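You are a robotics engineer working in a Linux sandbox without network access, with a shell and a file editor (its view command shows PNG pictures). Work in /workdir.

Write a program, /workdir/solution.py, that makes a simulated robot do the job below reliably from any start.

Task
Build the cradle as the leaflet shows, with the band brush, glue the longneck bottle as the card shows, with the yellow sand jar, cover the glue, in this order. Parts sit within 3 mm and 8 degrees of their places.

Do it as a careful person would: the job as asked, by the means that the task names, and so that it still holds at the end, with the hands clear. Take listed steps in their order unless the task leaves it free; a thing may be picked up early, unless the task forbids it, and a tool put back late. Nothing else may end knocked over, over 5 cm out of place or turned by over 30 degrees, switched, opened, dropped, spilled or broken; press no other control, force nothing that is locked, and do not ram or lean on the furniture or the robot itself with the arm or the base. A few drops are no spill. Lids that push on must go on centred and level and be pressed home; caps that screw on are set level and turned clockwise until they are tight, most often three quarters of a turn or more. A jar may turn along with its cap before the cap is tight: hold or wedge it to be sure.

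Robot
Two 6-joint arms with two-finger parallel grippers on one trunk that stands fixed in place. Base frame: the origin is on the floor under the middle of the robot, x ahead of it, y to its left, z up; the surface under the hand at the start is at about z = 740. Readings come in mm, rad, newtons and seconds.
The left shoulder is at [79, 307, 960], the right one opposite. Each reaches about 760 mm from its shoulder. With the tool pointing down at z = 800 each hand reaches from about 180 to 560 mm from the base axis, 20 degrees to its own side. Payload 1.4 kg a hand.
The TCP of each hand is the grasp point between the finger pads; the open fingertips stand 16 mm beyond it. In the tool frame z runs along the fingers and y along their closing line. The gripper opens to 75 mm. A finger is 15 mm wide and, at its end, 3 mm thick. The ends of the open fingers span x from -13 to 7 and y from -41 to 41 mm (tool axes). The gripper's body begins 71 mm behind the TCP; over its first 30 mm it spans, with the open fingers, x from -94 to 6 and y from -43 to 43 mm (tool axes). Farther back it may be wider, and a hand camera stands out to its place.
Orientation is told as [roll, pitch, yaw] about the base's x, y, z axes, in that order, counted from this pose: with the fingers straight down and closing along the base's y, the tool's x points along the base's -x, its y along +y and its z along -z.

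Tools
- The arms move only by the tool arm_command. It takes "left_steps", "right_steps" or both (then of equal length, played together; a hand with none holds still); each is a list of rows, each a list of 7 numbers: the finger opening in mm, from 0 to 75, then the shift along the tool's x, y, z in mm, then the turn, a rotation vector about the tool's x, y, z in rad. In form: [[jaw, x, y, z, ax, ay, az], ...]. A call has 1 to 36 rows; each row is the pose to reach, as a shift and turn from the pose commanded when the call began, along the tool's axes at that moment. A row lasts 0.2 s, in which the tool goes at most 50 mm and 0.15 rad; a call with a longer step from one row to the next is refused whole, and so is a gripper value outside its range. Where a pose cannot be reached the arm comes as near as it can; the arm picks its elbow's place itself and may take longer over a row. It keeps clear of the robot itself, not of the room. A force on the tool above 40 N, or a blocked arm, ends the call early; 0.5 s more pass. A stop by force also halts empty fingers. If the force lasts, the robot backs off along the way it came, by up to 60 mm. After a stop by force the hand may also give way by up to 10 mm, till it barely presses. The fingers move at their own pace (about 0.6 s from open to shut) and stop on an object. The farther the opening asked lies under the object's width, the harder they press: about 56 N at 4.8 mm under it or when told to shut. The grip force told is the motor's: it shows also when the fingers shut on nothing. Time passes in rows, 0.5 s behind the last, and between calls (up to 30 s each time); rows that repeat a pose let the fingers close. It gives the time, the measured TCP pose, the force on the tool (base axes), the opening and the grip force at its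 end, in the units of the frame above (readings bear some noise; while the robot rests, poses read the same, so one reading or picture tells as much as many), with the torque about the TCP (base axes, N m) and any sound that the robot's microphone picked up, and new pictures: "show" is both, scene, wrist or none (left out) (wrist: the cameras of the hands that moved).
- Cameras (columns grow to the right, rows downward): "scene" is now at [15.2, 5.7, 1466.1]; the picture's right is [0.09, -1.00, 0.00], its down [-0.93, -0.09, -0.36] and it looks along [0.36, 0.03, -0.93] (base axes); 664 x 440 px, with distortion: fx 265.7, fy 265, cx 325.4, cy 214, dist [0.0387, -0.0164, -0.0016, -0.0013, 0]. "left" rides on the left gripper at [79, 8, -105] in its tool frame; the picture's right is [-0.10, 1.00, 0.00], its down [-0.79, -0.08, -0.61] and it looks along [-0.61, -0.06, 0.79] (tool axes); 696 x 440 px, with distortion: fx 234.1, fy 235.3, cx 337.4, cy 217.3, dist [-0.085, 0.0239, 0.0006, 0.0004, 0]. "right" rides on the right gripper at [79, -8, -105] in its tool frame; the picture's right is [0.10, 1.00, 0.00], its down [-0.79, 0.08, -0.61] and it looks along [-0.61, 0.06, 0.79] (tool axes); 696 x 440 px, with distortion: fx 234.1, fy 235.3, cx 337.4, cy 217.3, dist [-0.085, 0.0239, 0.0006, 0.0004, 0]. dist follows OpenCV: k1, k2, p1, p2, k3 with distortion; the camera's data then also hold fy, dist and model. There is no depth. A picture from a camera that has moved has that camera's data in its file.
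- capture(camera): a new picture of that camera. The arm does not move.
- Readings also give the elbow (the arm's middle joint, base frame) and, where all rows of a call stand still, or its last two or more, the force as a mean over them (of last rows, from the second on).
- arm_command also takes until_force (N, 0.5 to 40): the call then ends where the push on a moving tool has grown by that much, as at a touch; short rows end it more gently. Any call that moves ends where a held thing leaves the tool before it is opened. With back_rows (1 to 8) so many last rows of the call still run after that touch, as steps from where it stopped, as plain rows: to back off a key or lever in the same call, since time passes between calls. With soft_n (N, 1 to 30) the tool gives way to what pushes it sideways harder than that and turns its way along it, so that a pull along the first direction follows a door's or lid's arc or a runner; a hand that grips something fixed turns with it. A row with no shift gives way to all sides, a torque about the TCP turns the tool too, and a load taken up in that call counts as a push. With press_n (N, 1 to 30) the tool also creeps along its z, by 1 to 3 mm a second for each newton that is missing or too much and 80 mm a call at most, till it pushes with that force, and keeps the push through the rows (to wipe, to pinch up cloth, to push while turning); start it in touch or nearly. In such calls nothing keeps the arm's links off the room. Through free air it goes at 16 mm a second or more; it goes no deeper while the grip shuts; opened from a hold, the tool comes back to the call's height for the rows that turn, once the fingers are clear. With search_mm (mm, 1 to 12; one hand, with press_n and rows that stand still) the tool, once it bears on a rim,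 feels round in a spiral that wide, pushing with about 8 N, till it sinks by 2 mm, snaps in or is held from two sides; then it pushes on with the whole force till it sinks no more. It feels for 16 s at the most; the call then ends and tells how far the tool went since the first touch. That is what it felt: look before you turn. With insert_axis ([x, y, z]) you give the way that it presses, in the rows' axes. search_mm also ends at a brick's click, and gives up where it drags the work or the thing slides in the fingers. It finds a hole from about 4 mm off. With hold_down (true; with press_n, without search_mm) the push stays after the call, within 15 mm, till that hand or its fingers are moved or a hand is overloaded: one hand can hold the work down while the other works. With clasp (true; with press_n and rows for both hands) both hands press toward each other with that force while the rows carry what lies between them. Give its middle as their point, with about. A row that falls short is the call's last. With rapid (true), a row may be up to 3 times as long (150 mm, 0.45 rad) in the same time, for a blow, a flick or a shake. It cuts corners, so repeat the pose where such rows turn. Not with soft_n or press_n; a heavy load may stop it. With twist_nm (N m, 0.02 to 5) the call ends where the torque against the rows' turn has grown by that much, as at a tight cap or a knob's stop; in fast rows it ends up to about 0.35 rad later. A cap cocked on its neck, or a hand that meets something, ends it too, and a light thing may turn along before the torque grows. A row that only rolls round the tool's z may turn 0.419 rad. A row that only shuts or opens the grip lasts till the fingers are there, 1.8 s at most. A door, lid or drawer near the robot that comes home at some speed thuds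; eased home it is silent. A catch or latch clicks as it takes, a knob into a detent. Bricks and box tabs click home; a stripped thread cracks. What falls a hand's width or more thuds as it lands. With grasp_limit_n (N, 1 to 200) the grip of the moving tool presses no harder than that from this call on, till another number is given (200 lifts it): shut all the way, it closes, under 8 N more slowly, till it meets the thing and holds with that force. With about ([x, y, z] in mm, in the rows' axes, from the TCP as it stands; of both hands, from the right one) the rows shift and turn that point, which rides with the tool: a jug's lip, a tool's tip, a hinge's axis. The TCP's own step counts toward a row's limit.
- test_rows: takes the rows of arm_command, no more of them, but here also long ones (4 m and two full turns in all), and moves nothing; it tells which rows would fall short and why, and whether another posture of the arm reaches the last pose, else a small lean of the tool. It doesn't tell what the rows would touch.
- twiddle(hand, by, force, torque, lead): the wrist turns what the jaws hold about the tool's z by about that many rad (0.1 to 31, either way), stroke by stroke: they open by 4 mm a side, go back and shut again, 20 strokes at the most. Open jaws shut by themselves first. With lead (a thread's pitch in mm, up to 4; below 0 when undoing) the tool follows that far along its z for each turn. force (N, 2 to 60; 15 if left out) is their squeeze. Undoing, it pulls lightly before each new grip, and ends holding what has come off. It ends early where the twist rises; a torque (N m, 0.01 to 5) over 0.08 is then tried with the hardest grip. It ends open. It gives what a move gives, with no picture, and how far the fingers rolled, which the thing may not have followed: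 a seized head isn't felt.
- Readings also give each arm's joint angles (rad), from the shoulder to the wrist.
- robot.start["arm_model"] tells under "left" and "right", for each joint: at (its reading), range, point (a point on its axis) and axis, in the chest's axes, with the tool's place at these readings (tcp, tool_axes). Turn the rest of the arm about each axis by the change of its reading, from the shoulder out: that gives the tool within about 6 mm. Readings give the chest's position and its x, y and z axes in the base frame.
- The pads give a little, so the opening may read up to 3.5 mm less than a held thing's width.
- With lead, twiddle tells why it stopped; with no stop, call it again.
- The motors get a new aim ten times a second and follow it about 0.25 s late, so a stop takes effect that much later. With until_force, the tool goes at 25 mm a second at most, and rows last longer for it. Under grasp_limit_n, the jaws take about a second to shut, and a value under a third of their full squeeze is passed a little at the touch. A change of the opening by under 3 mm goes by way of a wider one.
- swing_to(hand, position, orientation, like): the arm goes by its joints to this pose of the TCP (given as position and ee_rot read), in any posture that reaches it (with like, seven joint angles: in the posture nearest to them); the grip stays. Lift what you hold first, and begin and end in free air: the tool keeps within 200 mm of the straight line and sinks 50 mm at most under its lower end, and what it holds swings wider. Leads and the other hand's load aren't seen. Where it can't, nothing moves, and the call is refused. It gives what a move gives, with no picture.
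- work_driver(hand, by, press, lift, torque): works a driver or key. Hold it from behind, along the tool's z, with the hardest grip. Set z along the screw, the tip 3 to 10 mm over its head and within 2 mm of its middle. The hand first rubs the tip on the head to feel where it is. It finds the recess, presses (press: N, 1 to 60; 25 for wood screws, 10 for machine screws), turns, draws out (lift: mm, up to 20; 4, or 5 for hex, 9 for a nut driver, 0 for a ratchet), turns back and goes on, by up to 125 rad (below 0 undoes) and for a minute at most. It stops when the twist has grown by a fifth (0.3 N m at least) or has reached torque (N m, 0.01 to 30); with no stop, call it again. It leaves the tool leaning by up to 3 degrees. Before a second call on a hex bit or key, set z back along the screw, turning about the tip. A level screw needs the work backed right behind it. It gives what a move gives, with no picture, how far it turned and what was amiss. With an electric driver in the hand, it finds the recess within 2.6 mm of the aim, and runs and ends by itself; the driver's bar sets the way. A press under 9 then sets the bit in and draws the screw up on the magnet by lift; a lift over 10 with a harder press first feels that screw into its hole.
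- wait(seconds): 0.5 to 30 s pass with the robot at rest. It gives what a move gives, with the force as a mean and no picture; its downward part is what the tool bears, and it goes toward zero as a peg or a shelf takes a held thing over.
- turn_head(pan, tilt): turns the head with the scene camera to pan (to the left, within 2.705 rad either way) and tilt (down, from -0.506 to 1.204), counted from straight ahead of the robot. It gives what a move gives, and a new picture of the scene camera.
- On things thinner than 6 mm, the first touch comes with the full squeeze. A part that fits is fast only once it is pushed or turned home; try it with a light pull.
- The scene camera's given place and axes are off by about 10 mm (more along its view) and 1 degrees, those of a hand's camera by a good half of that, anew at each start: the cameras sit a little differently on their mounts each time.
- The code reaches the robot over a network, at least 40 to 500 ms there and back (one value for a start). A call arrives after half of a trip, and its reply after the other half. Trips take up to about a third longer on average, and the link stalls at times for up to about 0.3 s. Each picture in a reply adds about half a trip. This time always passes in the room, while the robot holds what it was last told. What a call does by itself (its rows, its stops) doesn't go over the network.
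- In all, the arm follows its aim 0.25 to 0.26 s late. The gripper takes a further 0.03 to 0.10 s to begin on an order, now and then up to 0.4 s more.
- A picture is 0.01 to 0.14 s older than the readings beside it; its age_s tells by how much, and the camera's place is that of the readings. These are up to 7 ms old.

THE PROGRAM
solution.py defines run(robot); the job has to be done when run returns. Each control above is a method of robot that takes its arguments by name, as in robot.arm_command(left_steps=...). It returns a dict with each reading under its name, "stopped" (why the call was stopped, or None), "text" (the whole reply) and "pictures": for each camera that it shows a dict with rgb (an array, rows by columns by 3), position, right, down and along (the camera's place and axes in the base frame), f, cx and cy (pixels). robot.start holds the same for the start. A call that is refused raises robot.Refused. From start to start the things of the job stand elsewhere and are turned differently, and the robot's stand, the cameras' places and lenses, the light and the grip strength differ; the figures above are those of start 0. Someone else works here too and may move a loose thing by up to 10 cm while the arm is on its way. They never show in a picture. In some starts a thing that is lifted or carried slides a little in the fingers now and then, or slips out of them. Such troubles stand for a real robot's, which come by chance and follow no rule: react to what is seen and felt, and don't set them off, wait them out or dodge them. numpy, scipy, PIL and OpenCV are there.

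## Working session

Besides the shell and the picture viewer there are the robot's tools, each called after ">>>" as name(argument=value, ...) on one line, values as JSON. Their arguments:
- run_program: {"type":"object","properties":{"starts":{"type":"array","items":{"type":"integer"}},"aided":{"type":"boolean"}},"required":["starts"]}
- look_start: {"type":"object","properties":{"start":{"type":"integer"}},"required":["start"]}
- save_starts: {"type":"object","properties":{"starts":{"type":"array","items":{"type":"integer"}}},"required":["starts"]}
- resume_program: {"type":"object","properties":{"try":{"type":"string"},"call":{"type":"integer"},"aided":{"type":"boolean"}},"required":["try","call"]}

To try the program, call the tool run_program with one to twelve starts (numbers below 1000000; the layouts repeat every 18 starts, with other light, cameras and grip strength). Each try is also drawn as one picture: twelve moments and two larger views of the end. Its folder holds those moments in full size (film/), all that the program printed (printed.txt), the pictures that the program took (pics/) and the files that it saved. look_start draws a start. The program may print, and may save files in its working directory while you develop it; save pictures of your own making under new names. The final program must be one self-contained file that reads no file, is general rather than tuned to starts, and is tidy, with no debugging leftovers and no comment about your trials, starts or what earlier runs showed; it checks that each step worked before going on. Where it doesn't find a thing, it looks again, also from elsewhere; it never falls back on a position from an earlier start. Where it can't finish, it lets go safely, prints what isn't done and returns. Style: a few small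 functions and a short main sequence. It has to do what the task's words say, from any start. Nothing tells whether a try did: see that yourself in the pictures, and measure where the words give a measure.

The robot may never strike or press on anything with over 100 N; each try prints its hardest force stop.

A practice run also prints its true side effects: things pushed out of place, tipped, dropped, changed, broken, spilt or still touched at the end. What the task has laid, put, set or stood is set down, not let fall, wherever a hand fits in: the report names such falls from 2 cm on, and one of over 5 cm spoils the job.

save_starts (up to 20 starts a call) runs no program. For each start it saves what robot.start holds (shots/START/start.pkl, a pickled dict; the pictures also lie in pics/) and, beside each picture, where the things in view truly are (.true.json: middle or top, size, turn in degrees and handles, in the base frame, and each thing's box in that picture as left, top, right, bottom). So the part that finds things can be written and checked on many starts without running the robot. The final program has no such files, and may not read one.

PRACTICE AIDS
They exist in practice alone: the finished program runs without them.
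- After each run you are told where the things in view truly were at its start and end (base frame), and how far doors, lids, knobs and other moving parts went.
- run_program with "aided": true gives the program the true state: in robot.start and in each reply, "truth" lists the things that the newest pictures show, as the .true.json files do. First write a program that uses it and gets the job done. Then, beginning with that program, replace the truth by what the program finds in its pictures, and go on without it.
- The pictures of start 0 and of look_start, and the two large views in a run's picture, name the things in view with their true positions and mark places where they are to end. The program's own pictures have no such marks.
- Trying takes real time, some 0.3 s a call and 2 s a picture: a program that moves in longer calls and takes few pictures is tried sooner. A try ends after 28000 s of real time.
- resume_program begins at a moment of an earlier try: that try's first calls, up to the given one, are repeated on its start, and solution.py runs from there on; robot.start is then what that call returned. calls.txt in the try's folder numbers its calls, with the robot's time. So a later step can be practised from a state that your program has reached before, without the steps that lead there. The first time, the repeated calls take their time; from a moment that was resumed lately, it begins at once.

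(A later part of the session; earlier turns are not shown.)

```bash
cd /workdir && wc src/*.py && cat src/a_geometry.py src/b_shapes.py src/c_vision.py
```

```text
  173   780  5845 src/a_geometry.py
   60   581  3999 src/b_shapes.py
  307  1909 15686 src/c_vision.py
  237  1479 12192 src/d_arm.py
  152  1015  7910 src/e_plan.py
  109   879  7614 src/f_bench.py
  226  1255  9821 src/g_handle.py
  218  1279 11123 src/h_find.py
  198  1188  9269 src/i_build.py
  232  1164  9856 src/j_glue.py
  126   580  5312 src/k_main.py
 2038 12109 98627 total
"""Builds the bottle cradle, glues the next band of the bottle and covers the glue with sand.

Every thing has a small solid model.  The models' edges are fitted to the pictures, and one Kalman
filter keeps the places of all things together with the errors of the arms and of the cameras.
Lengths are in mm; poses are 4 x 4 matrices in the base frame.
"""
import collections
import contextlib
import copy
import functools
import itertools

import cv2
import numpy as np
from scipy.spatial.transform import Rotation

cv2.setNumThreads(1)
TABLE = 740.0
DEG = np.pi / 180
RANDOM = np.random.default_rng(0)


class Trouble(Exception):
    """A step did not work."""


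class NoWay(Trouble):
    """A move could not be planned."""


# ---------------------------------------------------------------- poses

def shift(x=0.0, y=0.0, z=0.0):
    return np.array([[1, 0, 0, x], [0, 1, 0, y], [0, 0, 1, z], [0, 0, 0, 1.0]])


def turn(axis, angle):
    pose, i, j = np.eye(4), (axis + 1) % 3, (axis + 2) % 3
    pose[i, i] = pose[j, j] = np.cos(angle)
    pose[j, i] = np.sin(angle)
    pose[i, j] = -pose[j, i]
    return pose


def rx(degrees):
    return turn(0, degrees * DEG)


def ry(degrees):
    return turn(1, degrees * DEG)


def rz(degrees):
    return turn(2, degrees * DEG)


inv, norm = np.linalg.inv, np.linalg.norm


def from_step(step):
    """The pose for a shift and a rotation vector."""
    pose = shift(*step[:3])
    pose[:3, :3] = cv2.Rodrigues(np.array(step[3:], float))[0]
    return pose


def to_step(pose):
    return np.r_[pose[:3, 3], Rotation.from_matrix(pose[:3, :3]).as_rotvec()]


def apply(pose, points):
    return np.asarray(points) @ pose[:3, :3].T + pose[:3, 3]


def unit(vectors):
    return vectors / (norm(vectors, axis=-1, keepdims=True) + 1e-12)


def heading(vector):
    return np.arctan2(vector[1], vector[0]) / DEG


def roll_of(pose):
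    return heading(pose[1:3, 1])


def wrapped(degrees):
    return (degrees + 180) % 360 - 180


# ---------------------------------------------------------------- solids

class Solid:
    """Edges (two ends and the normals of both faces), which of them are sharp, triangles that hide things,
    and boxes to keep clear of (middle, half size, and which two axes span a round section)."""

    def __init__(self, edges=(), sharp=(), triangles=(), boxes=()):
        self.edges = np.reshape(edges, (-1, 4, 3))
        self.sharp = np.array(sharp, bool)
        self.triangles = np.reshape(triangles, (-1, 3, 3))
        self.boxes = np.reshape(boxes, (-1, 3, 3))

    def __add__(self, other):
        return Solid(np.r_[self.edges, other.edges], np.r_[self.sharp, other.sharp],
                     np.r_[self.triangles, other.triangles], np.r_[self.boxes, other.boxes])

    def points(self):
        """Some points all over its edges."""
        points = np.concatenate([np.linspace(a, b, int(norm(b - a) / 20) + 1, endpoint=False) for a, b in self.edges[:, :2]])
        return points[np.unique(np.round(points / 10), axis=0, return_index=True)[1]]

    def unmarked(self):
        return Solid(triangles=self.triangles, boxes=self.boxes)

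    def see_through(self):
        return Solid(self.edges, self.sharp, boxes=self.boxes)

    def hollow(self, wall, floor):
        """The same with a floor and four walls in place of its one box, which stands on the origin."""
        x, y, z = self.boxes[0, 1] * (1, 1, 2)
        parts = [(-x, x, -y, y, -2 * floor, floor), (-x, wall - x, -y, y, 0, z), (x - wall, x, -y, y, 0, z),
                 (-x, x, -y, wall - y, 0, z), (-x, x, y - wall, y, 0, z)]
        return Solid(self.edges, self.sharp, self.triangles, [block(*part).boxes for part in parts])


def loft(rings, crease=50, stride=1):
    """The solid through rings of corners that run anticlockwise about the way from ring to ring."""
    rings = np.array(rings, float)
    after = np.roll(rings, -1, 1)
    sides = unit(np.cross(after[1:] - rings[:-1], rings[1:] - after[:-1]))
    caps = unit(np.cross(rings, after).sum(1, keepdims=True)) * np.ones_like(rings)
    faces = np.r_[-caps[:1], sides, caps[-1:]]
    edges = np.r_[np.stack([rings, after, faces[:-1], faces[1:]], 2).reshape(-1, 4, 3),
                  np.stack([rings[:-1], rings[1:], sides, np.roll(sides, 1, 1)], 2).reshape(-1, 4, 3)]
    few = rings[:, ::stride]
    few = np.r_[few[:1, :1] * np.ones_like(few[:1]), few, few[-1:, :1] * np.ones_like(few[:1])]
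    after = np.roll(few, -1, 1)
    triangles = np.r_[np.stack([few[:-1], after[:-1], after[1:]], 2)[1:], np.stack([few[:-1], after[1:], few[1:]], 2)[:-1]]
    low, high = rings.min((0, 1)), rings.max((0, 1))
    box = (low + high) / 2, (high - low) / 2, (abs(caps[0, 0]) < 0.5) * (stride > 1)
    return Solid(edges, (edges[:, 2] * edges[:, 3]).sum(1) < np.cos(crease * DEG), triangles, box)


def circle(z, radius):
    return [(radius * np.cos(angle), radius * np.sin(angle), z) for angle in np.arange(36) * 10 * DEG]


def lathe(profile, pose=np.eye(4), crease=50):
    """A turned solid from (height, radius) pairs."""
    return loft(apply(pose, [circle(*ring) for ring in profile]), crease, stride=3)


def oblong(x0, x1, y0, y1, z):
    return [(x0, y0, z), (x1, y0, z), (x1, y1, z), (x0, y1, z)]


def block(x0, x1, y0, y1, z0, z1):
    return loft([oblong(x0, x1, y0, y1, z) for z in (z0, z1)])


def plate(half, thickness):
    """An upright plate across x from one half of its outline: (y, z) pairs from the foot to the top."""
    outline = [(0, 0)] + list(half) + [(-y, z) for y, z in half[::-1]]
    return loft([[(x, y, z) for y, z in outline] for x in (-thickness / 2, thickness / 2)])


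def mark(corners):
    """A closed line on a face that looks up."""
    up = (0, 0, 1)
    return Solid([(a, b, up, up) for a, b in zip(corners, np.roll(corners, -1, 0))], [True] * len(corners))


# ---------------------------------------------------------------- the things of the job

ALONG_X = ry(90)
SLOTS = [(-136.6, 0, 9.6, 32.5), (-117.6, 0, 9.6, 70.6), (-24.6, 0, 9.6, 70.6),
         (42.1, 0, 63.2, 105.5), (42.1, 62.1, 74.7, 5.3), (89.1, 0, 9.6, 48.5)]
BED = sum((mark(oblong(x - dx / 2, x + dx / 2, y - dy / 2, y + dy / 2, 0)) for x, y, dx, dy in SLOTS),
          block(-150, 150, -72, 72, -16, 0))
CHEEK = plate([(34.5, 0), (34.5, 10.8), (44.9, 10.8), (44.9, 39.1), (41.8, 41.7), (29.9, 41.7), (27.5, 37.5),
               (27.5, 26.6), (20.4, 26.6), (20.4, 32.3), (18.8, 35.6), (10, 28.8)], 8.7)
FORK = plate([(23.7, 0), (23.7, 11), (29.8, 11), (29.8, 65.4), (27.2, 69), (17.7, 69), (13.8, 55.9), (6.3, 48.4)], 8.7)
STOP = (plate([(15.5, 0), (15.5, 11), (23.7, 11), (23.7, 73.8), (13.9, 85.7)], 8.7)
        + lathe([(-6, 14.9), (6, 14.9)], shift(z=63.7) @ ALONG_X))
GUARD = plate([(37.1, 0), (37.1, 88.3), (29.2, 95.9)], 4.7)
ROLLER = lathe([(-41, 10), (-40, 11), (40, 11), (41, 10)], ALONG_X) + lathe([(-54.4, 2.5), (54.4, 2.5)], ALONG_X)
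PAN = loft([[(26 * np.sign(np.cos(q)) + radius * np.cos(q + a), 47 * np.sign(np.sin(q)) + radius * np.sin(q + a), z)
             for q in np.arange(45, 360, 90) * DEG for a in np.arange(-45, 46, 30) * DEG]
            for z, radius in ((0, 5), (22, 5), (2, 3.5))]).hollow(1, 1)
BOTTLE = (lathe([(0, 27.5), (4, 30.2), (118, 30.2), (128, 27.8), (142, 20.7)], ALONG_X, 80)
          + lathe([(142, 20.7), (152, 18), (162, 17), (184.7, 15.2)], ALONG_X, 179)
          + lathe([(151, 18.4), (153, 18)], ALONG_X)
          + lathe([(184.7, 15.1), (208, 13.2)], ALONG_X) + lathe([(208, 13.1), (227.5, 13.1)], ALONG_X))
CRANK = (lathe([(0, 7.5), (2, 9), (14.2, 9)], ALONG_X) + lathe([(14.2, 11.8), (40.7, 11.8)], ALONG_X)
         + block(40.7, 48.3, -8.9, 36, -7.1, 7.1) + lathe([(48.3, 6.8), (72.2, 6.8), (73.7, 5.3)], shift(y=27.2) @ ALONG_X))
BRUSH = (lathe([(-91.5, 2), (-88, 3.6), (-82, 4.7), (-77, 4.3), (-73.3, 3)], ALONG_X) + lathe([(-73.3, 2.9), (-51.5, 3.3)], ALONG_X)
         + lathe([(-51.5, 3.4), (-35, 3.8), (-10, 3.8), (20, 3.5), (70, 2.5), (91, 1.8)], ALONG_X))
GLUE_JAR = (lathe([(0, 30), (5, 32.4), (45, 32), (62, 33.4), (72, 33.4), (78, 30), (81, 24.3)], crease=80)
            + lathe([(81, 24.3), (93.6, 24.3)]).unmarked().see_through() + mark(circle(83, 22.3)))
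SAND_JAR = lathe([(0, 21), (3, 22.8), (62, 22.8), (68, 21.5), (77.3, 21.6)], crease=70) + mark(circle(77.3, 19.4))


def tray(half_depth):
    return (block(-130, 130, -half_depth, half_depth, 0, 10.5).see_through().hollow(4.3, 6)
            + block(-130, 130, half_depth - 5.3, half_depth, 6, 42)
            + mark(oblong(-125.7, 125.7, 4.3 - half_depth, half_depth - 4.3, 10.5)))


def sign(half_width, height, lean):
    """A sheet that leans back from its foot on the y axis, with the room behind it."""
    depth = height * np.tan(lean * DEG)
    wedge = loft([[(0, y, 0), (depth, y, height), (depth + 25, y, 0)] for y in (-half_width, half_width)])
    steps = [block(share * depth, depth + 25, -half_width, half_width, 0, (share + 0.1) * height).boxes for share in np.arange(10) / 10]
    face = wedge.edges[:, :2, 0].max(1) < depth + 1
    return Solid(wedge.edges[face], wedge.sharp[face], wedge.triangles, steps)


# Sections of a finger: z, its back and front in x, its inner and outer face in y.
FINGER = np.array([(-60, -66, 8.9, 2.3, 23.4), (-49.5, -64.5, 5.9, 3.4, 23.1), (-12.2, -30.3, 5.7, 1, 7.6),
                   (1.5, -18.2, 5.6, 0.2, 5.2), (15.4, -5.7, 5.4, 0.2, 2.8)])


def finger_rings(sections, opening, side):
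    half = 0.504 * opening
    return np.array([[(back, half + inner, z), (front, half + inner, z), (front, half + outer, z),
                      (back, half + inner + 1.5, z)][::side] for z, back, front, inner, outer in sections]) * (1, side, 1)


def gripper(opening):
    return sum((loft(finger_rings(FINGER, opening, side), 179) for side in (1, -1)),
               block(-94, 8, -60, 60, -200, -58).unmarked())


# ---------------------------------------------------------------- what is known of the room

NOWHERE = shift(z=-5000)


def spread(xy, z, tilt, yaw):
    """Standard deviations of a pose, from mm and degrees."""
    return np.array([xy, xy, z, tilt * DEG, tilt * DEG, yaw * DEG])


class Room:
    """All frames, with the covariance of their errors."""

    def __init__(self):
        self.frames = []
        self.covariance = np.zeros((0, 0))

    def join(self, frame):
        self.frames.append(frame)
        self.covariance = np.pad(self.covariance, (0, 6))
        return slice(len(self.covariance) - 6, len(self.covariance))

    def triangles(self, but=()):
        return np.concatenate([apply(frame.pose, frame.solid.triangles) for frame in self.frames if frame not in but])

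    def state(self):
        return [frame.local for frame in self.frames], self.covariance.copy()

    def restore(self, state, change=None):
        """Returns to a state, corrected by a change of all errors."""
        self.covariance = state[1].copy()
        for frame, local in zip(self.frames, state[0]):
            frame.local = local
            if change is not None:
                frame.correct(change[frame.rows])


class Frame:
    """A thing or a camera, placed on its parent (on the floor without one)."""

    def __init__(self, room, name, solid=Solid()):
        self.room, self.name, self.solid, self.parent, self.local = room, name, solid, None, NOWHERE
        self.rows = room.join(self)

    @property
    def pose(self):
        return self.parent.pose @ self.local if self.parent else self.local

    @property
    def place(self):
        return self.pose[:3, 3]

    def correct(self, change):
        self.local = self.local @ from_step(change)

    def own_twists(self):
        pose = self.pose
        axes = pose[:3, :3]
        return np.block([[axes, np.cross(pose[:3, 3], axes.T).T], [np.zeros((3, 3)), axes]])

    def twists(self):
        """How each error in the room moves this frame."""
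        twists = self.parent.twists() if self.parent else np.zeros((6, len(self.room.covariance)))
        twists[:, self.rows] += self.own_twists()
        return twists

    def doubt(self, deviations, about=None):
        """Allows for an unseen move, along the frame's own axes or those of another."""
        moves = (inv(self.own_twists()) @ about.own_twists() if about else np.eye(6)) * deviations
        self.room.covariance[self.rows, self.rows] += moves @ moves.T

    def fade(self, keep, deviations):
        """Keeps only a share of what was known of a small passing error."""
        self.local = from_step(keep * to_step(self.local))
        self.room.covariance[self.rows] *= keep
        self.room.covariance[:, self.rows] *= keep
        self.doubt(deviations * np.sqrt(1 - keep ** 2))

    def assume(self, parent, local, deviations, about=None):
        """Forgets what was known of this frame."""
        self.parent, self.local = parent, local
        self.room.covariance[self.rows] = self.room.covariance[:, self.rows] = 0
        self.doubt(deviations, about)

    def attach(self, parent):
        """From now on the frame moves with another parent."""
        mix = np.eye(len(self.room.covariance))
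        mix[self.rows] = inv(self.own_twists()) @ (self.twists() - (parent.twists() if parent else 0))
        self.room.covariance = mix @ self.room.covariance @ mix.T
        self.parent, self.local = parent, inv(parent.pose) @ self.pose if parent else self.pose


# ---------------------------------------------------------------- pictures

# Ranges of hue (degrees), saturation and value.
COLOURS = {"red": ((-25, 8), (95, 255), (50, 255)), "brown": ((-6, 34), (32, 200), (50, 255)),
           "wood": ((22, 50), (45, 200), (70, 255)), "yellow": ((32, 66), (80, 255), (30, 255)),
           "green": ((60, 165), (80, 255), (20, 255)), "teal": ((165, 198), (80, 255), (60, 255)),
           "blue": ((196, 236), (28, 160), (100, 255)), "white": ((-60, 300), (0, 85), (115, 255)),
           "dark": ((-60, 300), (0, 70), (0, 150)), "grey": ((-60, 300), (0, 75), (40, 255)),
           "pale": ((-60, 300), (0, 115), (60, 255))}
TABLE_COLOUR = np.array([0.875, 1, 1.135])


def sample(image, spots):
    spots = np.float32(spots)
    return cv2.remap(image, spots[..., 0], spots[..., 1], cv2.INTER_LINEAR, borderMode=cv2.BORDER_REPLICATE)


def hidden(points, triangles):
    """Which points lie behind the triangles, all in a camera's axes."""
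    a, b, c = triangles.transpose(1, 0, 2)
    normals = np.cross(b - a, c - a)
    offsets = (normals * a).sum(1)
    front = offsets < -1e-6
    rays = np.float32(points - 1.5 * unit(points))
    behind = rays @ np.float32(normals[front].T) < np.float32(offsets[front])
    for start, end in ((a, b), (b, c), (c, a)):
        behind &= rays @ np.float32(np.cross(start[front], end[front]).T) <= 0
    return behind.any(1)


class Camera(Frame):
    """A camera; its colour cast is told from the blue table top in its first picture."""

    gains = None

    def true_colours(self, rgb):
        if self.gains is None:
            tones = np.float32(rgb[rgb.min(2) > 60])
            blueness = tones[:, 2] / tones[:, 0]
            table = np.median(tones[blueness >= np.percentile(blueness, 88)], 0)
            self.gains = np.clip(TABLE_COLOUR * table[1] / table, 0.9, 1.1) * np.clip(160 / table[1], 0.8, 1.3) ** 0.5
        return cv2.convertScaleAbs(rgb * self.gains)


class Picture:
    """A picture, to which the solids of things are fitted."""

    def __init__(self, camera, data):
        self.camera, self.room, self.rgb = camera, camera.room, data["rgb"]
        self.focus = np.float32([data["f"], data.get("fy", data["f"])])
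        self.centre = np.float32([data["cx"], data["cy"]])
        self.lens = np.array(data.get("dist", np.zeros(5)), float)
        self.size = np.array(self.rgb.shape[1::-1])
        self.inside = np.pad(np.ones(self.size[::-1] - 8, bool), 4)
        tone = cv2.GaussianBlur(np.float32(self.rgb), (0, 0), 0.7)
        level = cv2.GaussianBlur(tone.mean(2), (0, 0), 5)[..., None] + 40
        self.slopes = [cv2.Sobel(tone, -1, dx, 1 - dx, scale=1 / 8) / level for dx in (1, 0)]
        self.hsv = cv2.cvtColor(camera.true_colours(cv2.blur(self.rgb, (3, 3))), cv2.COLOR_RGB2HSV)
        self.maps, self.weakest_half = {}, 0

    def project(self, points):
        """Pixels of points in the camera's axes."""
        x, y, z = points.T
        depth = np.maximum(z, 0.4 * np.sqrt(x * x + y * y) + 1e-6)
        x, y = x / depth, y / depth
        (k1, k2, p1, p2, _), (fx, fy), (cx, cy) = self.lens.tolist(), self.focus, self.centre
        r2 = x * x + y * y
        gain = 1 + k1 * r2 + k2 * r2 * r2 + 2 * (p1 * y + p2 * x)
        return np.array([(x * gain + p2 * r2) * fx + cx, (y * gain + p1 * r2) * fy + cy]).T

    def pixels(self, points):
        pose = self.camera.pose.astype(points.dtype)
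        return self.project(np.tensordot(pose[:3, :3].T, (points - pose[:3, 3]).T, 1).T)

    def index(self, pixels):
        """Where pixels lie in a flattened map of the picture; those outside fall on its blank border."""
        columns, rows = (np.int32(np.clip(pixels[..., axis] + 0.5, 0, int(self.size[axis]) - 1)) for axis in (0, 1))
        return rows * int(self.size[0]) + columns

    def rays(self, pixels):
        """The lines of sight of these pixels, scaled to rise by one."""
        flat = cv2.undistortPoints(((pixels - self.centre) / self.focus)[:, None], np.eye(3), self.lens)[:, 0]
        rays = np.c_[flat, np.ones(len(flat))] @ self.camera.pose[:3, :3].T
        return rays / np.minimum(rays[:, 2:], -0.01)

    def mask(self, colour):
        if colour not in self.maps:
            hue, saturation, value = cv2.split(np.float32(self.hsv))
            tones = (2 * hue + 60) % 360 - 60, saturation, value
            within = np.all([(low <= tone) & (tone <= high) for tone, (low, high) in zip(tones, COLOURS[colour])], 0)
            self.maps[colour] = within & self.inside & (colour == "blue" or ~self.mask("blue"))
        return self.maps[colour]

    def colour_share(self, colour, points):
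        """The share of the points, over their last axis, that show this colour."""
        return self.mask(colour).take(self.index(self.pixels(points))).mean(-1)

    def shows(self, pixels):
        return ((pixels > 3) & (pixels < self.size - 4)).all(-1)

    def in_view(self, thing):
        """The share of a thing that is in the picture and not behind something else."""
        eye, points = self.camera.place, apply(thing.pose, thing.solid.points) + (0, 0, 8)
        return (self.shows(self.pixels(points)) & ~hidden(points - eye, self.room.triangles(but=thing.with_load()) - eye)).mean()

    def outline(self, thing, triangles, count=220):
        """Points on the visible edges of a thing and the edges' directions, in its own axes."""
        seen = inv(self.camera.pose) @ thing.pose
        edges = thing.solid.edges
        facing = (edges[:, 2:] * unit(inv(seen)[:3, 3] - edges[:, :2].mean(1))[:, None]).sum(2)
        edges = edges[(facing.max(1) > 0) & ((facing.min(1) <= 0) | thing.solid.sharp & (facing.min(1) > 0.15))]
        lengths = norm(np.diff(self.project(apply(seen, edges[:, :2])), axis=1)[:, 0], axis=1) + 1e-9
        marks = np.arange(0.5, lengths.sum(), max(2.0, lengths.sum() / count))
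        which = np.searchsorted(lengths.cumsum(), marks)
        along = edges[which, 1] - edges[which, 0]
        points = edges[which, 1] - along * ((lengths.cumsum()[which] - marks) / lengths[which])[:, None]
        keep = self.shows(self.project(apply(seen, points)))
        keep[keep] = ~hidden(apply(seen, points[keep]), triangles)
        return points[keep], unit(along[keep])

    def outlines(self, things):
        triangles = apply(inv(self.camera.pose), self.room.triangles())
        return [(thing, *self.outline(thing, triangles, 600 // len(things) + 60)) for thing in things]

    def linearise(self, outlines):
        """The outlines' pixels and normals, and how each error in the room moves the pixels."""
        parts, own = [], self.camera.twists()
        for thing, points, directions in outlines:
            pose = thing.pose
            points = apply(pose, points)
            pixels = self.pixels(points)
            slope = (self.pixels(points[:, None] + 0.01 * np.eye(3)) - pixels[:, None]).transpose(0, 2, 1) * 100
            tangents = unit(np.einsum("nij,nj->ni", slope, directions @ pose[:3, :3].T))
            moves = np.concatenate([slope, np.cross(points[:, None], slope)], 2) @ (thing.twists() - own)
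            parts.append((pixels, tangents[:, ::-1] * [1, -1], moves))
        return [np.concatenate(part) for part in zip(*parts)]

    def edge_score(self, pixels, normals, blur):
        """How near the pixels lie to edges with these normals, as a mean over the last axis of points."""
        if 0 not in self.maps:
            gx, gy = self.slopes
            xx, xy, yy = (np.einsum("ijk,ijk->ij", a, b) for a, b in ((gx, gx), (gx, gy), (gy, gy)))
            power = xx + yy + 0.02 ** 2
            self.maps[0] = [np.maximum(((xx - yy) * np.cos(a) + 2 * xy * np.sin(a)) / power - 0.5, 0) * 2
                            for a in np.float32(np.arange(8) * np.pi / 4)]
        if blur not in self.maps:
            wide = np.ones((int(blur) // 2 * 2 + 1,) * 2)
            self.maps[blur] = self.inside * [cv2.GaussianBlur(cv2.dilate(cv2.blur(m, (3, 3)), wide), (0, 0), 0.6 * blur)
                                             for m in self.maps[0]]
        way = np.int32(np.arctan2(normals[..., 1], normals[..., 0]) * (8 / np.pi) + 8.5) & 7
        return self.maps[blur].take(way * self.inside.size + self.index(pixels)).mean(-1)

    def search(self, outlines):
        """The likely change of the errors that lays the outlines best on edges, by annealed sampling."""
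        pixels, normals, moves = (part[::len(part) // 150 + 1] for part in self.linearise(outlines))
        values, vectors = np.linalg.eigh(self.room.covariance)
        root = vectors * np.sqrt(np.maximum(values, 0))
        modes, sizes, mix = np.linalg.svd(moves.reshape(-1, len(root)) @ root, full_matrices=False)
        reach = sizes / np.sqrt(len(pixels))
        n = int((reach > 0.7).sum())
        if n == 0:
            return np.zeros(len(root))
        modes = np.float32(modes[:, :n] * sizes[:n]).T
        tries = RANDOM.normal(size=(3000, n)) * np.minimum(1.2, np.linspace(0, 4, 3000))[:, None]
        for blur in [b for b in (8, 8, 4, 4, 4, 2, 2, 2, 1, 1) if b <= max(2, reach[0])]:
            spots = np.float32(pixels) + (np.float32(tries) @ modes).reshape(len(tries), -1, 2)
            scores = self.edge_score(spots, normals, blur) - 0.003 * (tries ** 2).sum(1)
            best = tries[np.argsort(-scores)[:30]]
            jitter = RANDOM.normal(size=(720, n)) * np.minimum(0.5, 0.6 * blur / reach[:n]) * RANDOM.random((720, 1))
            tries = np.r_[best, np.repeat(best, 24, 0) + jitter]
        return root @ mix[:n].T @ tries[0]

    def nearest_edges(self, pixels, normals, reach):
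        """How far along each normal the most likely edge lies, and how clear it is (0 to 1)."""
        steps = np.arange(-2 * reach - 1, 2 * reach + 1.1, 0.5)
        gx, gy = (sample(s, pixels[:, None] + steps[:, None] * normals[:, None]) for s in self.slopes)
        nx, ny = normals.T[:, :, None, None]
        across, along = norm(gx * nx + gy * ny, axis=2), norm(gx * ny - gy * nx, axis=2)
        low, mid, high = across[:, :-2], across[:, 1:-1], across[:, 2:]
        clear = mid ** 2 / (mid ** 2 + 0.025 ** 2) * ((mid >= low) & (mid > high) & (mid > 1.8 * along[:, 1:-1]))
        pick = np.arange(len(pixels)), np.argmax(clear * np.exp(-0.5 * (steps[1:-1] / reach) ** 2), 1)
        peak = np.maximum(across - 0.6 * mid[pick][:, None], 0) * (abs(steps - steps[1:-1][pick[1], None]) < 1.1)
        return (peak @ steps) / (peak.sum(1) + 1e-9), clear[pick]

    def fit(self, *things, need=0.35):
        """Corrects the room so that the things' edges meet the picture's, if the needed share of them does.

        Returns that share, or 0 with nothing changed, and notes the share in the weakest half of the outline.
        """
        before, outlines = self.room.state(), self.outlines(things)
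        if sum(len(points) for _, points, _ in outlines) < 15:
            return 0.0
        change, covariance = self.search(outlines), before[1]
        for round_, reach in enumerate((3, 2, 1.5, 1.5, 1, 1)):
            self.room.restore(before, change)
            outlines = self.outlines(things) if round_ in (0, 3) else outlines
            pixels, normals, moves = self.linearise(outlines)
            if len(pixels) < 15:
                self.room.restore(before)
                return 0.0
            gaps, clear = self.nearest_edges(pixels, normals, reach)
            rows = np.einsum("ni,nij->nj", normals, moves)
            weighted = rows.T * clear / (1 + (gaps / (0.6 * reach)) ** 2) ** 2
            after = covariance @ inv(np.eye(len(change)) + weighted @ rows @ covariance)
            change = after @ (weighted @ (gaps + rows @ change))
        hits = (clear > 0.3) & (abs(gaps) < 1)
        halves = (pixels - pixels.mean(0)) @ np.array([rz(way)[:2, 0] for way in range(0, 360, 45)]).T >= 0
        share, self.weakest_half = hits.mean(), min(hits[half].mean() for half in halves.T)
        self.last = pixels, gaps, clear, share  # DEBUG
        if share < need:
            self.room.restore(before)
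            return 0.0
        self.room.restore((before[0], (after + after.T) / 2), change)
        return share
```

```bash
cd /workdir && cat src/d_arm.py src/e_plan.py
```

```text
# ---------------------------------------------------------------- the arms

LINKS = [shift(*link) for link in ((0, 0, 60), (20, 0, 0), (0, 0, 264), (245, 0, 60), (0, 0, -74), (0, 0, 0))]
AXES = (2, 1, 1, 1, 0, 2)
DOWN = ry(180)
UP = np.array([0, 0, 1.0])
WRIST = np.arange(6) > 2
FLANGE = shift(-44, 0, -166.3) @ DOWN
LOWEST = np.array([-2.5, -1.536, -1.15, -3.107, -1.536, -2.059])
HIGHEST = np.array([2.5, 2.059, 1.483, -0.035, 1.536, 2.059])
BACKLASH = np.array([4.7, 1.3, 1.3, 1.3, 1.3, 1.3]) / 1000
FRICTION = np.array([(4.3, 21, 12, 14, 15, 13), (4, 28, 20, 14, 15, 13)]) / 1000
STIFFNESS = np.array([80, 80, 80, 10, 10, 10]) * 1000.0
CAMERA_MOUNTS = {"left": (79, 8, -105, -0.497, -0.5475, 1.602), "right": (79, -8, -105, -0.5335, -0.4837, 1.4157)}
PASSING_ERROR = spread(0.9, 0.8, 0.15, 0.15)


def chain(angles):
    """The poses of the six joints and of the tool, from the arm's foot."""
    poses = [np.eye(4)]
    for link, axis, angle in zip(LINKS, AXES, angles):
        poses.append(poses[-1] @ link @ turn(axis, angle))
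    return np.array(poses[1:] + [poses[-1] @ FLANGE])


def unchain(pose):
    """The joint angles that give the tool this pose, or None if it is too far."""
    wrist = inv(LINKS[0]) @ pose @ inv(FLANGE)
    swing = np.arctan2(wrist[1, 3], wrist[0, 3])
    wrist = turn(2, -swing) @ wrist
    pitch = np.arctan2(wrist[0, 2], wrist[2, 2])
    x, z = wrist[0, 3] - 20 + 74 * np.sin(pitch), wrist[2, 3] + 74 * np.cos(pitch)
    upper, fore = 264, np.hypot(245, 60)
    cosine = (x * x + z * z - upper ** 2 - fore ** 2) / (2 * upper * fore)
    if abs(cosine) > 1:
        return None
    bend = np.arccos(cosine)
    shoulder, elbow = np.arctan2(x, z) - np.arctan2(fore * np.sin(bend), upper + fore * cosine), bend - np.arctan2(245, 60)
    return np.array([swing, shoulder, elbow, pitch - shoulder - elbow,
                     -np.arcsin(np.clip(wrist[1, 2], -1, 1)), np.arctan2(wrist[1, 0], wrist[1, 1])])


def rows_needed(way):
    """How many rows each step between these joint angles takes at full speed."""
    poses = np.array([chain(angles)[-1] for angles in way])
    turns = np.arccos(np.clip(((poses[1:, :3, :3] * poses[:-1, :3, :3]).sum((1, 2)) - 1) / 2, -1, 1))
    return np.max([norm(np.diff(poses[:, :3, 3], axis=0), axis=1) / 48, turns / 0.145,
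                   abs(np.diff(way, axis=0)).max(1) / 0.25], 0) + 1e-9


def resample(way, marks, wanted):
    return np.array([np.interp(wanted, marks, joint) for joint in np.transpose(way)]).T


def paced(way, pace):
    """The way's joint angles row by row, easing in and out."""
    marks = np.r_[0, rows_needed(way).cumsum()]
    row = np.arange(int(marks[-1] / pace + min(3.0, 1 + 3 * marks[-1] / pace)))
    steps = np.minimum(1, np.minimum(0.5 * (row + 1), 0.33 * (row[::-1] + 1)))
    return resample(way, marks, marks[-1] * steps.cumsum() / steps.sum())


class Joints(Frame):
    """The end of an arm; its `local` holds the errors of the joints' readings."""

    readings = np.zeros(6)

    @property
    def pose(self):
        return self.parent.pose @ chain(self.readings + self.local)[-1]

    def correct(self, change):
        self.local = self.local + change

    def own_twists(self, angles=None):
        poses = self.parent.pose @ chain(self.readings + self.local if angles is None else angles)
        axes = poses[range(6), :3, AXES]
        return np.c_[np.cross(poses[:6, :3, 3], axes), axes].T


class Arm:
    """Moves to true poses: it allows for the errors of the readings, for backlash, friction and load.

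    Its `haven` is the pose in free air from which its present work began, its `sweep` the postures kept free for it.
    """

    def __init__(self, robot, room, name, side):
        self.robot, self.name, self.side = robot, name, side
        self.foot, self.joints = Frame(room, "foot"), Joints(room, "joints")
        self.tool, self.camera = Frame(room, "gripper"), Camera(room, "camera")
        self.foot.assume(None, shift(60, 300 * side, 900) @ turn(1, -0.018), (10, 3, 4, 0.004, 0.007, 0.002))
        self.joints.assume(self.foot, np.array([0, 0, 0.01, 0, 0, 0]), (0.008, 0.008, 0.01, 0.05, 0.03, 0.04))
        self.tool.assume(self.joints, np.eye(4), PASSING_ERROR)
        self.camera.assume(self.tool, from_step(CAMERA_MOUNTS[name]), spread(3, 7, 0.5, 0.5))
        self.friction, self.held, self.haven, self.sweep = FRICTION.copy(), None, None, []
        self.note(robot.start, None)
        self.aim, self.jaw = self.motors, 75

    @property
    def angles(self):
        return self.joints.readings + self.joints.local

    def note(self, reply, rests):
        """Takes in the readings; `rests` are the joints' readings where each last turned back."""
        q, side = reply[self.name + "_joint angles"], self.side
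        self.motors = np.array([-side * q[0], q[1], q[3] - np.pi / 2, q[4] - np.pi / 2, side * (q[5] - np.pi / 2), side * q[6]])
        readings = self.motors if rests is None else np.clip(rests, self.motors - BACKLASH, self.motors + BACKLASH)
        self.tool.fade(np.exp(-0.08 - norm(readings - self.joints.readings) / 0.3), PASSING_ERROR)
        self.joints.readings, self.reply = readings, reply
        self.opening = reply[self.name + "_gripper_width"]
        self.tool.solid = gripper(self.opening)

    def solve(self, pose, margin=0.04):
        """The true joint angles for a pose of the tool, or None if it is out of reach."""
        angles = unchain(inv(self.foot.pose) @ pose @ inv(self.tool.local))
        return angles if angles is not None and self.leeway(angles) > margin else None

    def leeway(self, angles):
        motors = angles - self.joints.local
        return min((motors - LOWEST).min(), (HIGHEST - motors).min())

    def give(self, angles, push):
        """How far the joints yield to the held thing's weight and to a push (a point of the tool and a force)."""
        loads = [push] if push else []
        if self.held:
            loads.append((apply(self.held.local, self.held.middle), (0, 0, self.held.weight)))
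        twists, pose = self.joints.own_twists(angles), self.foot.pose @ chain(angles)[-1]
        return sum((np.r_[force, np.cross(apply(pose, point), force)] for point, force in loads), np.zeros(6)) @ twists / STIFFNESS

    def steps(self, way, push=None):
        """The rows that lead the joints along a way of true angles."""
        at, self.rests, self.sense, aims = self.joints.readings, self.joints.readings, np.zeros(6), [self.aim]
        for angles, ahead in zip(way, np.r_[way[1:], way[-1:]]):
            wanted = angles - self.joints.local + 0.6 * (ahead - angles) * WRIST
            moves = abs(wanted - at) > (0.001, 0.0015, 0.0015, 0.0005, 0.0005, 0.002)
            sense = np.where(moves, np.sign(wanted - at), self.sense)
            self.rests, self.sense, at = np.where(sense != self.sense, at, self.rests), sense, np.where(moves, wanted, at)
            friction = np.where(sense > 0, *self.friction)
            friction[1] += 6.5e-5 * (norm(chain(angles)[4, :2, 3]) - 400)
            self.wanted = at + sense * BACKLASH
            aims.append(self.wanted + sense * friction + self.give(angles, push))
        marks = np.r_[0, np.ceil(rows_needed(aims)).cumsum()]
        return np.clip(resample(aims, marks, np.arange(marks[-1]) + 1), LOWEST + 0.005, HIGHEST - 0.005)

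    def rows(self, aims):
        origin = inv(chain(self.aim)[-1])
        return [[float(self.jaw), *to_step(origin @ chain(aim)[-1]).tolist()] for aim in aims]

    def send(self, aims, beside=None, **options):
        """Plays the motors' aims, and beside them those for the other arm."""
        plans = {self: aims} if beside is None else {self: aims, self.other: beside}
        rows = np.arange(max(map(len, plans.values())))
        for part in np.split(rows, rows[36::36]):
            parts = {arm: np.take(plan, part, 0, mode="clip") for arm, plan in plans.items()}
            reply = self.robot.arm_command(**{arm.name + "_steps": arm.rows(parts[arm]) for arm in plans}, **options)
            for arm in plans:
                arm.aim = parts[arm][-1]
                arm.note(reply, arm.rests)
            if reply["stopped"] or "out of reach" in reply["text"]:
                for arm in plans:
                    arm.regain()
                break
        for arm in plans:
            arm.rests = arm.joints.readings
        return reply

    def regain(self):
        """After a call that ended by itself, aims the motors at where they stand."""
        self.aim = np.clip(self.motors, LOWEST + 0.005, HIGHEST - 0.005)
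        pose = shift(60, 300 * self.side, 900) @ chain(self.aim)[-1] @ DOWN
        angles = Rotation.from_matrix(pose[:3, :3]).as_euler("xyz")
        with contextlib.suppress(self.robot.Refused):
            self.note(self.robot.swing_to(hand=self.name, position=pose[:3, 3].tolist(), orientation=angles.tolist()), self.rests)

    def follow(self, way, pace=0.8):
        """Moves through free air, and learns the friction from how far the joints fall short."""
        reply = self.send(self.steps(paced([self.angles, *way], pace)))
        if reply["stopped"] or abs(self.wanted - self.motors).max() > 0.1:
            raise Trouble(reply["stopped"] or f"the {self.name} arm fell short")
        short = np.clip(self.sense * (self.wanted - self.motors), -0.005, 0.005)
        self.friction = np.clip(self.friction + 0.2 * short * [self.sense > 0, self.sense < 0], 0.5 * FRICTION, 1.5 * FRICTION)

    def straight(self, start, goal, margin=0.01):
        step = to_step(inv(start) @ goal)
        shares = np.linspace(0, 1, int(norm(step[:3]) / 10 + norm(step[3:]) / 0.08) + 2)[1:]
        way = [self.solve(start @ from_step(step * share), margin) for share in shares]
        if any(angles is None for angles in way):
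            raise NoWay(f"a place is out of the {self.name} arm's reach")
        return way

    def slide(self, *goals, pace=0.25, margin=0.01):
        """Moves the tool in straight lines."""
        poses = [self.tool.pose, *goals]
        self.follow(sum((self.straight(a, b, margin) for a, b in zip(poses, goals)), []), pace)

    def slopes(self, point):
        """How each joint moves a point of the tool and turns the tool."""
        twists = self.joints.own_twists()
        return np.r_[twists[:3] + np.cross(twists[3:].T, apply(self.tool.pose, point)).T, twists[3:]]

    def trim(self, goal, point=(0, 0, 0), loose=UP, within=0.6):
        """Brings a point of the tool close to its place (less so along `loose`), with the wrist alone where that will do."""
        weight = np.diag([1.0, 1, 1, 12, 12, 45]) - 0.75 * np.pad(np.outer(loose, loose), (0, 3))
        for _ in range(3):
            pose, slopes = self.tool.pose, weight @ self.slopes(point) * WRIST
            miss = weight @ np.r_[apply(goal, point) - apply(pose, point), to_step(goal @ inv(pose))[3:]]
            change = np.linalg.pinv(slopes) @ miss
            if norm(miss - slopes @ change) > 1.3 * within:
                self.slide(goal)
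            elif norm(slopes @ change) > within:
                self.follow([self.angles + change])
            else:
                return

    def press(self, goal, point, force, shake=None, pace=0.06):
        """Moves into touch and pushes with a force; then the wrist may shake the point to and fro."""
        way = paced([self.angles, *self.straight(self.tool.pose, goal)], pace)
        if shake is not None:
            phase = np.linspace(0, 5 * np.pi, 16)
            moves = np.c_[np.outer(np.sin(phase), shake[:2]), 0.015 * np.sin(0.8 * phase)] * np.linspace(0.3, 1, 16)[:, None]
            way = np.r_[way, way[-1] + moves @ np.linalg.pinv(self.slopes(point)[[0, 1, 5]] * WRIST).T]
        reply = self.send(self.steps(way, (point, force)))
        self.tool.doubt(spread(1.5, 1, 0.3, 0.3))
        return reply

    def rest(self, rows=1, **options):
        self.rests = self.joints.readings
        return self.send([self.aim] * rows, **options)

    def grip(self, opening, **options):
        self.jaw = opening
        self.rest(**options)

    def look(self):
        return Picture(self.camera, self.rest(show="wrist")["pictures"][self.name])

# ---------------------------------------------------------------- keeping clear

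HAND_BALLS = np.array([(x, y, -80, 20) for x in (-76, -44, -12) for y in (-24, 0, 24)]
                      + [(-44, 0, -120, 38), (-44, 0, -166, 42), (82, 0, -112, 22), (40, 0, -125, 16)], float)
FINGER_CUTS = resample(FINGER, FINGER[:, 0], (-55, -40, -26, -12, -5, 1.5, 8, 15.4))
EYE = np.array([79, 0, -105.0])
PARKED = {"left": shift(230, 390, 975) @ DOWN, "right": shift(230, -470, 975) @ DOWN}


def up(height, pose):
    return shift(z=height) @ pose


def balls_at(pose, balls):
    return np.c_[apply(pose, balls[:, :3]), balls[:, 3]]


def hand_balls(opening):
    rings = np.concatenate([finger_rings(FINGER_CUTS, opening, side) for side in (1, -1)])
    points = np.r_[rings[:, 1:].reshape(-1, 3), rings[:, 2:].mean(1)]
    heels = [(x, side * (opening / 2 + 17), -55, 8) for x in (-90, -68, -46, -24) for side in (1, -1)]
    return np.r_[HAND_BALLS, heels, np.pad(points, ((0, 0), (0, 1)))]


def finger_boxes(opening):
    return np.concatenate([block(back, front, -opening / 2 - outer, opening / 2 + outer, z, z_next).boxes
                           for (z, back, front, _, outer), z_next in zip(FINGER_CUTS, FINGER_CUTS[1:, 0])])


def link_balls(poses):
    elbow, wrist = poses[2:4, :3, 3]
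    return np.c_[wrist + np.linspace(0, 1, 5)[:, None] * (elbow - wrist), np.full(5, 48)]


class Space:
    """What an arm has to keep clear of: the things on the table, the fixtures, and the other arm, also along a sweep."""

    def __init__(self, arm, ignore=(), opening=None, sweep=(), elbow_room=10):
        self.arm, other = arm, arm.other
        things = [frame for frame in arm.tool.room.frames if isinstance(frame, Thing) and frame not in (arm.held, *ignore)]
        postures = [other.foot.pose @ chain(angles) for angles in (other.angles, *sweep)]
        bodies = [(thing.solid.boxes, inv(thing.pose)) for thing in things]
        bodies += [(finger_boxes(other.opening), inv(poses[-1])) for poses in postures]
        boxes = np.concatenate([boxes for boxes, _ in bodies])
        views = np.array([shift(*-box[0]) @ view for boxes, view in bodies for box in boxes])
        self.turns, self.shifts = views[:, :3, :3].transpose(0, 2, 1), views[:, None, :3, 3]
        self.halves, self.round = boxes[:, 1:2], boxes[:, 2:]
        self.others = np.concatenate([*map(link_balls, postures), *(balls_at(poses[-1], HAND_BALLS) for poses in postures)])
        self.balls = hand_balls(arm.opening if opening is None else opening)
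        if arm.held and arm.held not in ignore:
            self.balls = np.r_[self.balls, np.pad(apply(arm.held.local, arm.held.solid.points), ((0, 0), (0, 1)))]
        self.margins = np.full((5 + len(self.balls), len(self.others)), elbow_room)
        self.margins[:5] = self.margins[:, :5 * len(postures)] = 60

    def distances(self, points):
        offsets = abs(points @ self.turns + self.shifts)
        offsets = np.where(self.round, norm(offsets * self.round, axis=2, keepdims=True), offsets) - self.halves
        outside = np.sqrt((np.maximum(offsets, 0) ** 2 * (1 - self.round / 2)).sum(2))
        return (outside + np.minimum(offsets.max(2), 0)).min(0)

    def clearance(self, angles):
        poses = self.arm.foot.pose @ chain(angles)
        balls = np.r_[link_balls(poses), balls_at(poses[-1], self.balls)]
        apart = norm(balls[:, None, :3] - self.others[:, :3], axis=2) - self.others[:, 3] - self.margins
        over_shoulder = norm((poses[4] - poses[0])[:2, 3]) - 95
        from_upper_arm = norm(balls[5:, None, :3] - np.linspace(*poses[1:3, :3, 3], 6), axis=2).min() - 75
        return min(over_shoulder, from_upper_arm, (np.minimum(self.distances(balls[:, :3]), apart.min(1)) - balls[:, 3]).min())

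    def strain(self, *poses):
        """How awkward these poses of the tool are; infinite if one is out of reach or blocked."""
        way = [self.arm.solve(pose) for pose in poses]
        if any(angles is None for angles in way):
            return np.inf
        clearance, leeway = min(map(self.clearance, way)), min(map(self.arm.leeway, way))
        return np.inf if clearance < 0 else 12 / (min(clearance, 20) + 1) + 0.3 / min(leeway, 0.7)

    def route(self, goal):
        """A clear way to these joint angles, raised as far as is needed."""
        start = self.arm.angles
        ends = self.clearance(start), self.clearance(goal)
        for attempt in range(240):
            shares = np.array([0, 1]) + RANDOM.uniform(0, 0.35, 2) * (1, -1)
            rises = np.outer(RANDOM.uniform(0.3, 1, 2), (0, -1, 0, 1, 0, 0)) * min(0.03 * attempt, 0.45)
            vias = start + np.outer(shares, goal - start) + rises + RANDOM.normal(size=(2, 6)) * min(0.004 * attempt, 0.3)
            corners = np.array([start, *vias, goal])
            marks = np.r_[0, (abs(np.diff(corners, axis=0)) * (450, 450, 350, 240, 170, 120)).max(1).cumsum()]
            along = np.linspace(0, marks[-1], int(marks[-1] / 15) + 2)
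            care = min(1, 2 - attempt / 120)
            needs = np.minimum(12 + 10 * care, np.minimum(ends[0] + 0.2 * care * along, ends[1] + 0.2 * care * along[::-1])) - 3
            way = resample(corners, marks, along)
            if all(self.arm.leeway(angles) > 0 and not spills(self.arm, self.arm.foot.pose @ chain(angles)[-1])
                   and self.clearance(angles) > need for angles, need in zip(way[1:], needs[1:])):
                return way[1:]
        raise NoWay(f"no clear way for the {self.arm.name} arm")


def spills(arm, pose):
    return bool(arm.held) and arm.held.solid is SAND_JAR and (pose @ arm.held.local)[2, 2] < 0.4


def travel(arm, pose, pace=0.8):
    goal, arm.haven = arm.solve(pose, 0.01), None
    if goal is None:
        raise NoWay(f"a place is out of the {arm.name} arm's reach")
    if abs(goal - arm.angles).max() > 0.01:
        arm.follow(Space(arm).route(goal), pace)
    arm.haven = pose


def park(*arms):
    for arm in arms:
        if norm(arm.tool.place - PARKED[arm.name][:3, 3]) > 25:
            arm.jaw = 0 if arm.held else 75
            travel(arm, PARKED[arm.name])


def cheapest(options, strain):
    """Of the options, each a cost and a choice, the least sum of cost and strain and its choice."""
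    least, best = np.inf, None
    for cost, choice in sorted(options, key=lambda option: option[0]):
        if cost + 1 < least and (total := cost + strain(choice)) < least:
            least, best = total, choice
    return least, best


def easiest(options, strain, what):
    least, best = cheapest(options, strain)
    if best is None:
        raise NoWay(f"found no way to {what}")
    print('  easiest', what, round(least, 2))  # DEBUG
    return best


def face(arm, thing, side=UP, distance=210):
    """Brings the hand's camera to where it sees the thing, as nearly as may be along the line `side`."""
    corners = apply(thing.pose, thing.solid.points)
    middle, triangles = (corners.min(0) + corners.max(0)) / 2, thing.room.triangles(but=(thing, arm.tool))
    space, options = Space(arm, opening=75, elbow_room=65), []
    aims = [aim @ DOWN @ shift(*-EYE) for aim in (ry(14), ry(28), rz(35) @ ry(14), rz(-35) @ ry(14), rx(22) @ ry(14), rx(-22) @ ry(14))]
    for yaw, rise, far in itertools.product(range(0, 360, 20), (25, 40, 60, 80), (0, 50, 100, 160, 230)):
        sight = shift(*middle) @ rz(yaw) @ ry(rise - 90) @ shift(z=distance + far)
        cost = 6 * (1 - abs(sight[:3, 2] @ side)) + far / 60 + RANDOM.random() / 2
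        options += [(cost + (aim is not aims[0]), sight @ aim) for aim in aims]

    def strain(pose):
        cost, eye = space.strain(pose, up(-15, pose)), apply(pose, EYE)
        return cost + (cost < np.inf and 5 * hidden(corners - eye, triangles - eye).mean() + 99 * spills(arm, pose))

    pose = easiest(options, strain, f"see the {thing.name}")
    arm.jaw = 0 if arm.held else 75
    travel(arm, pose)
```

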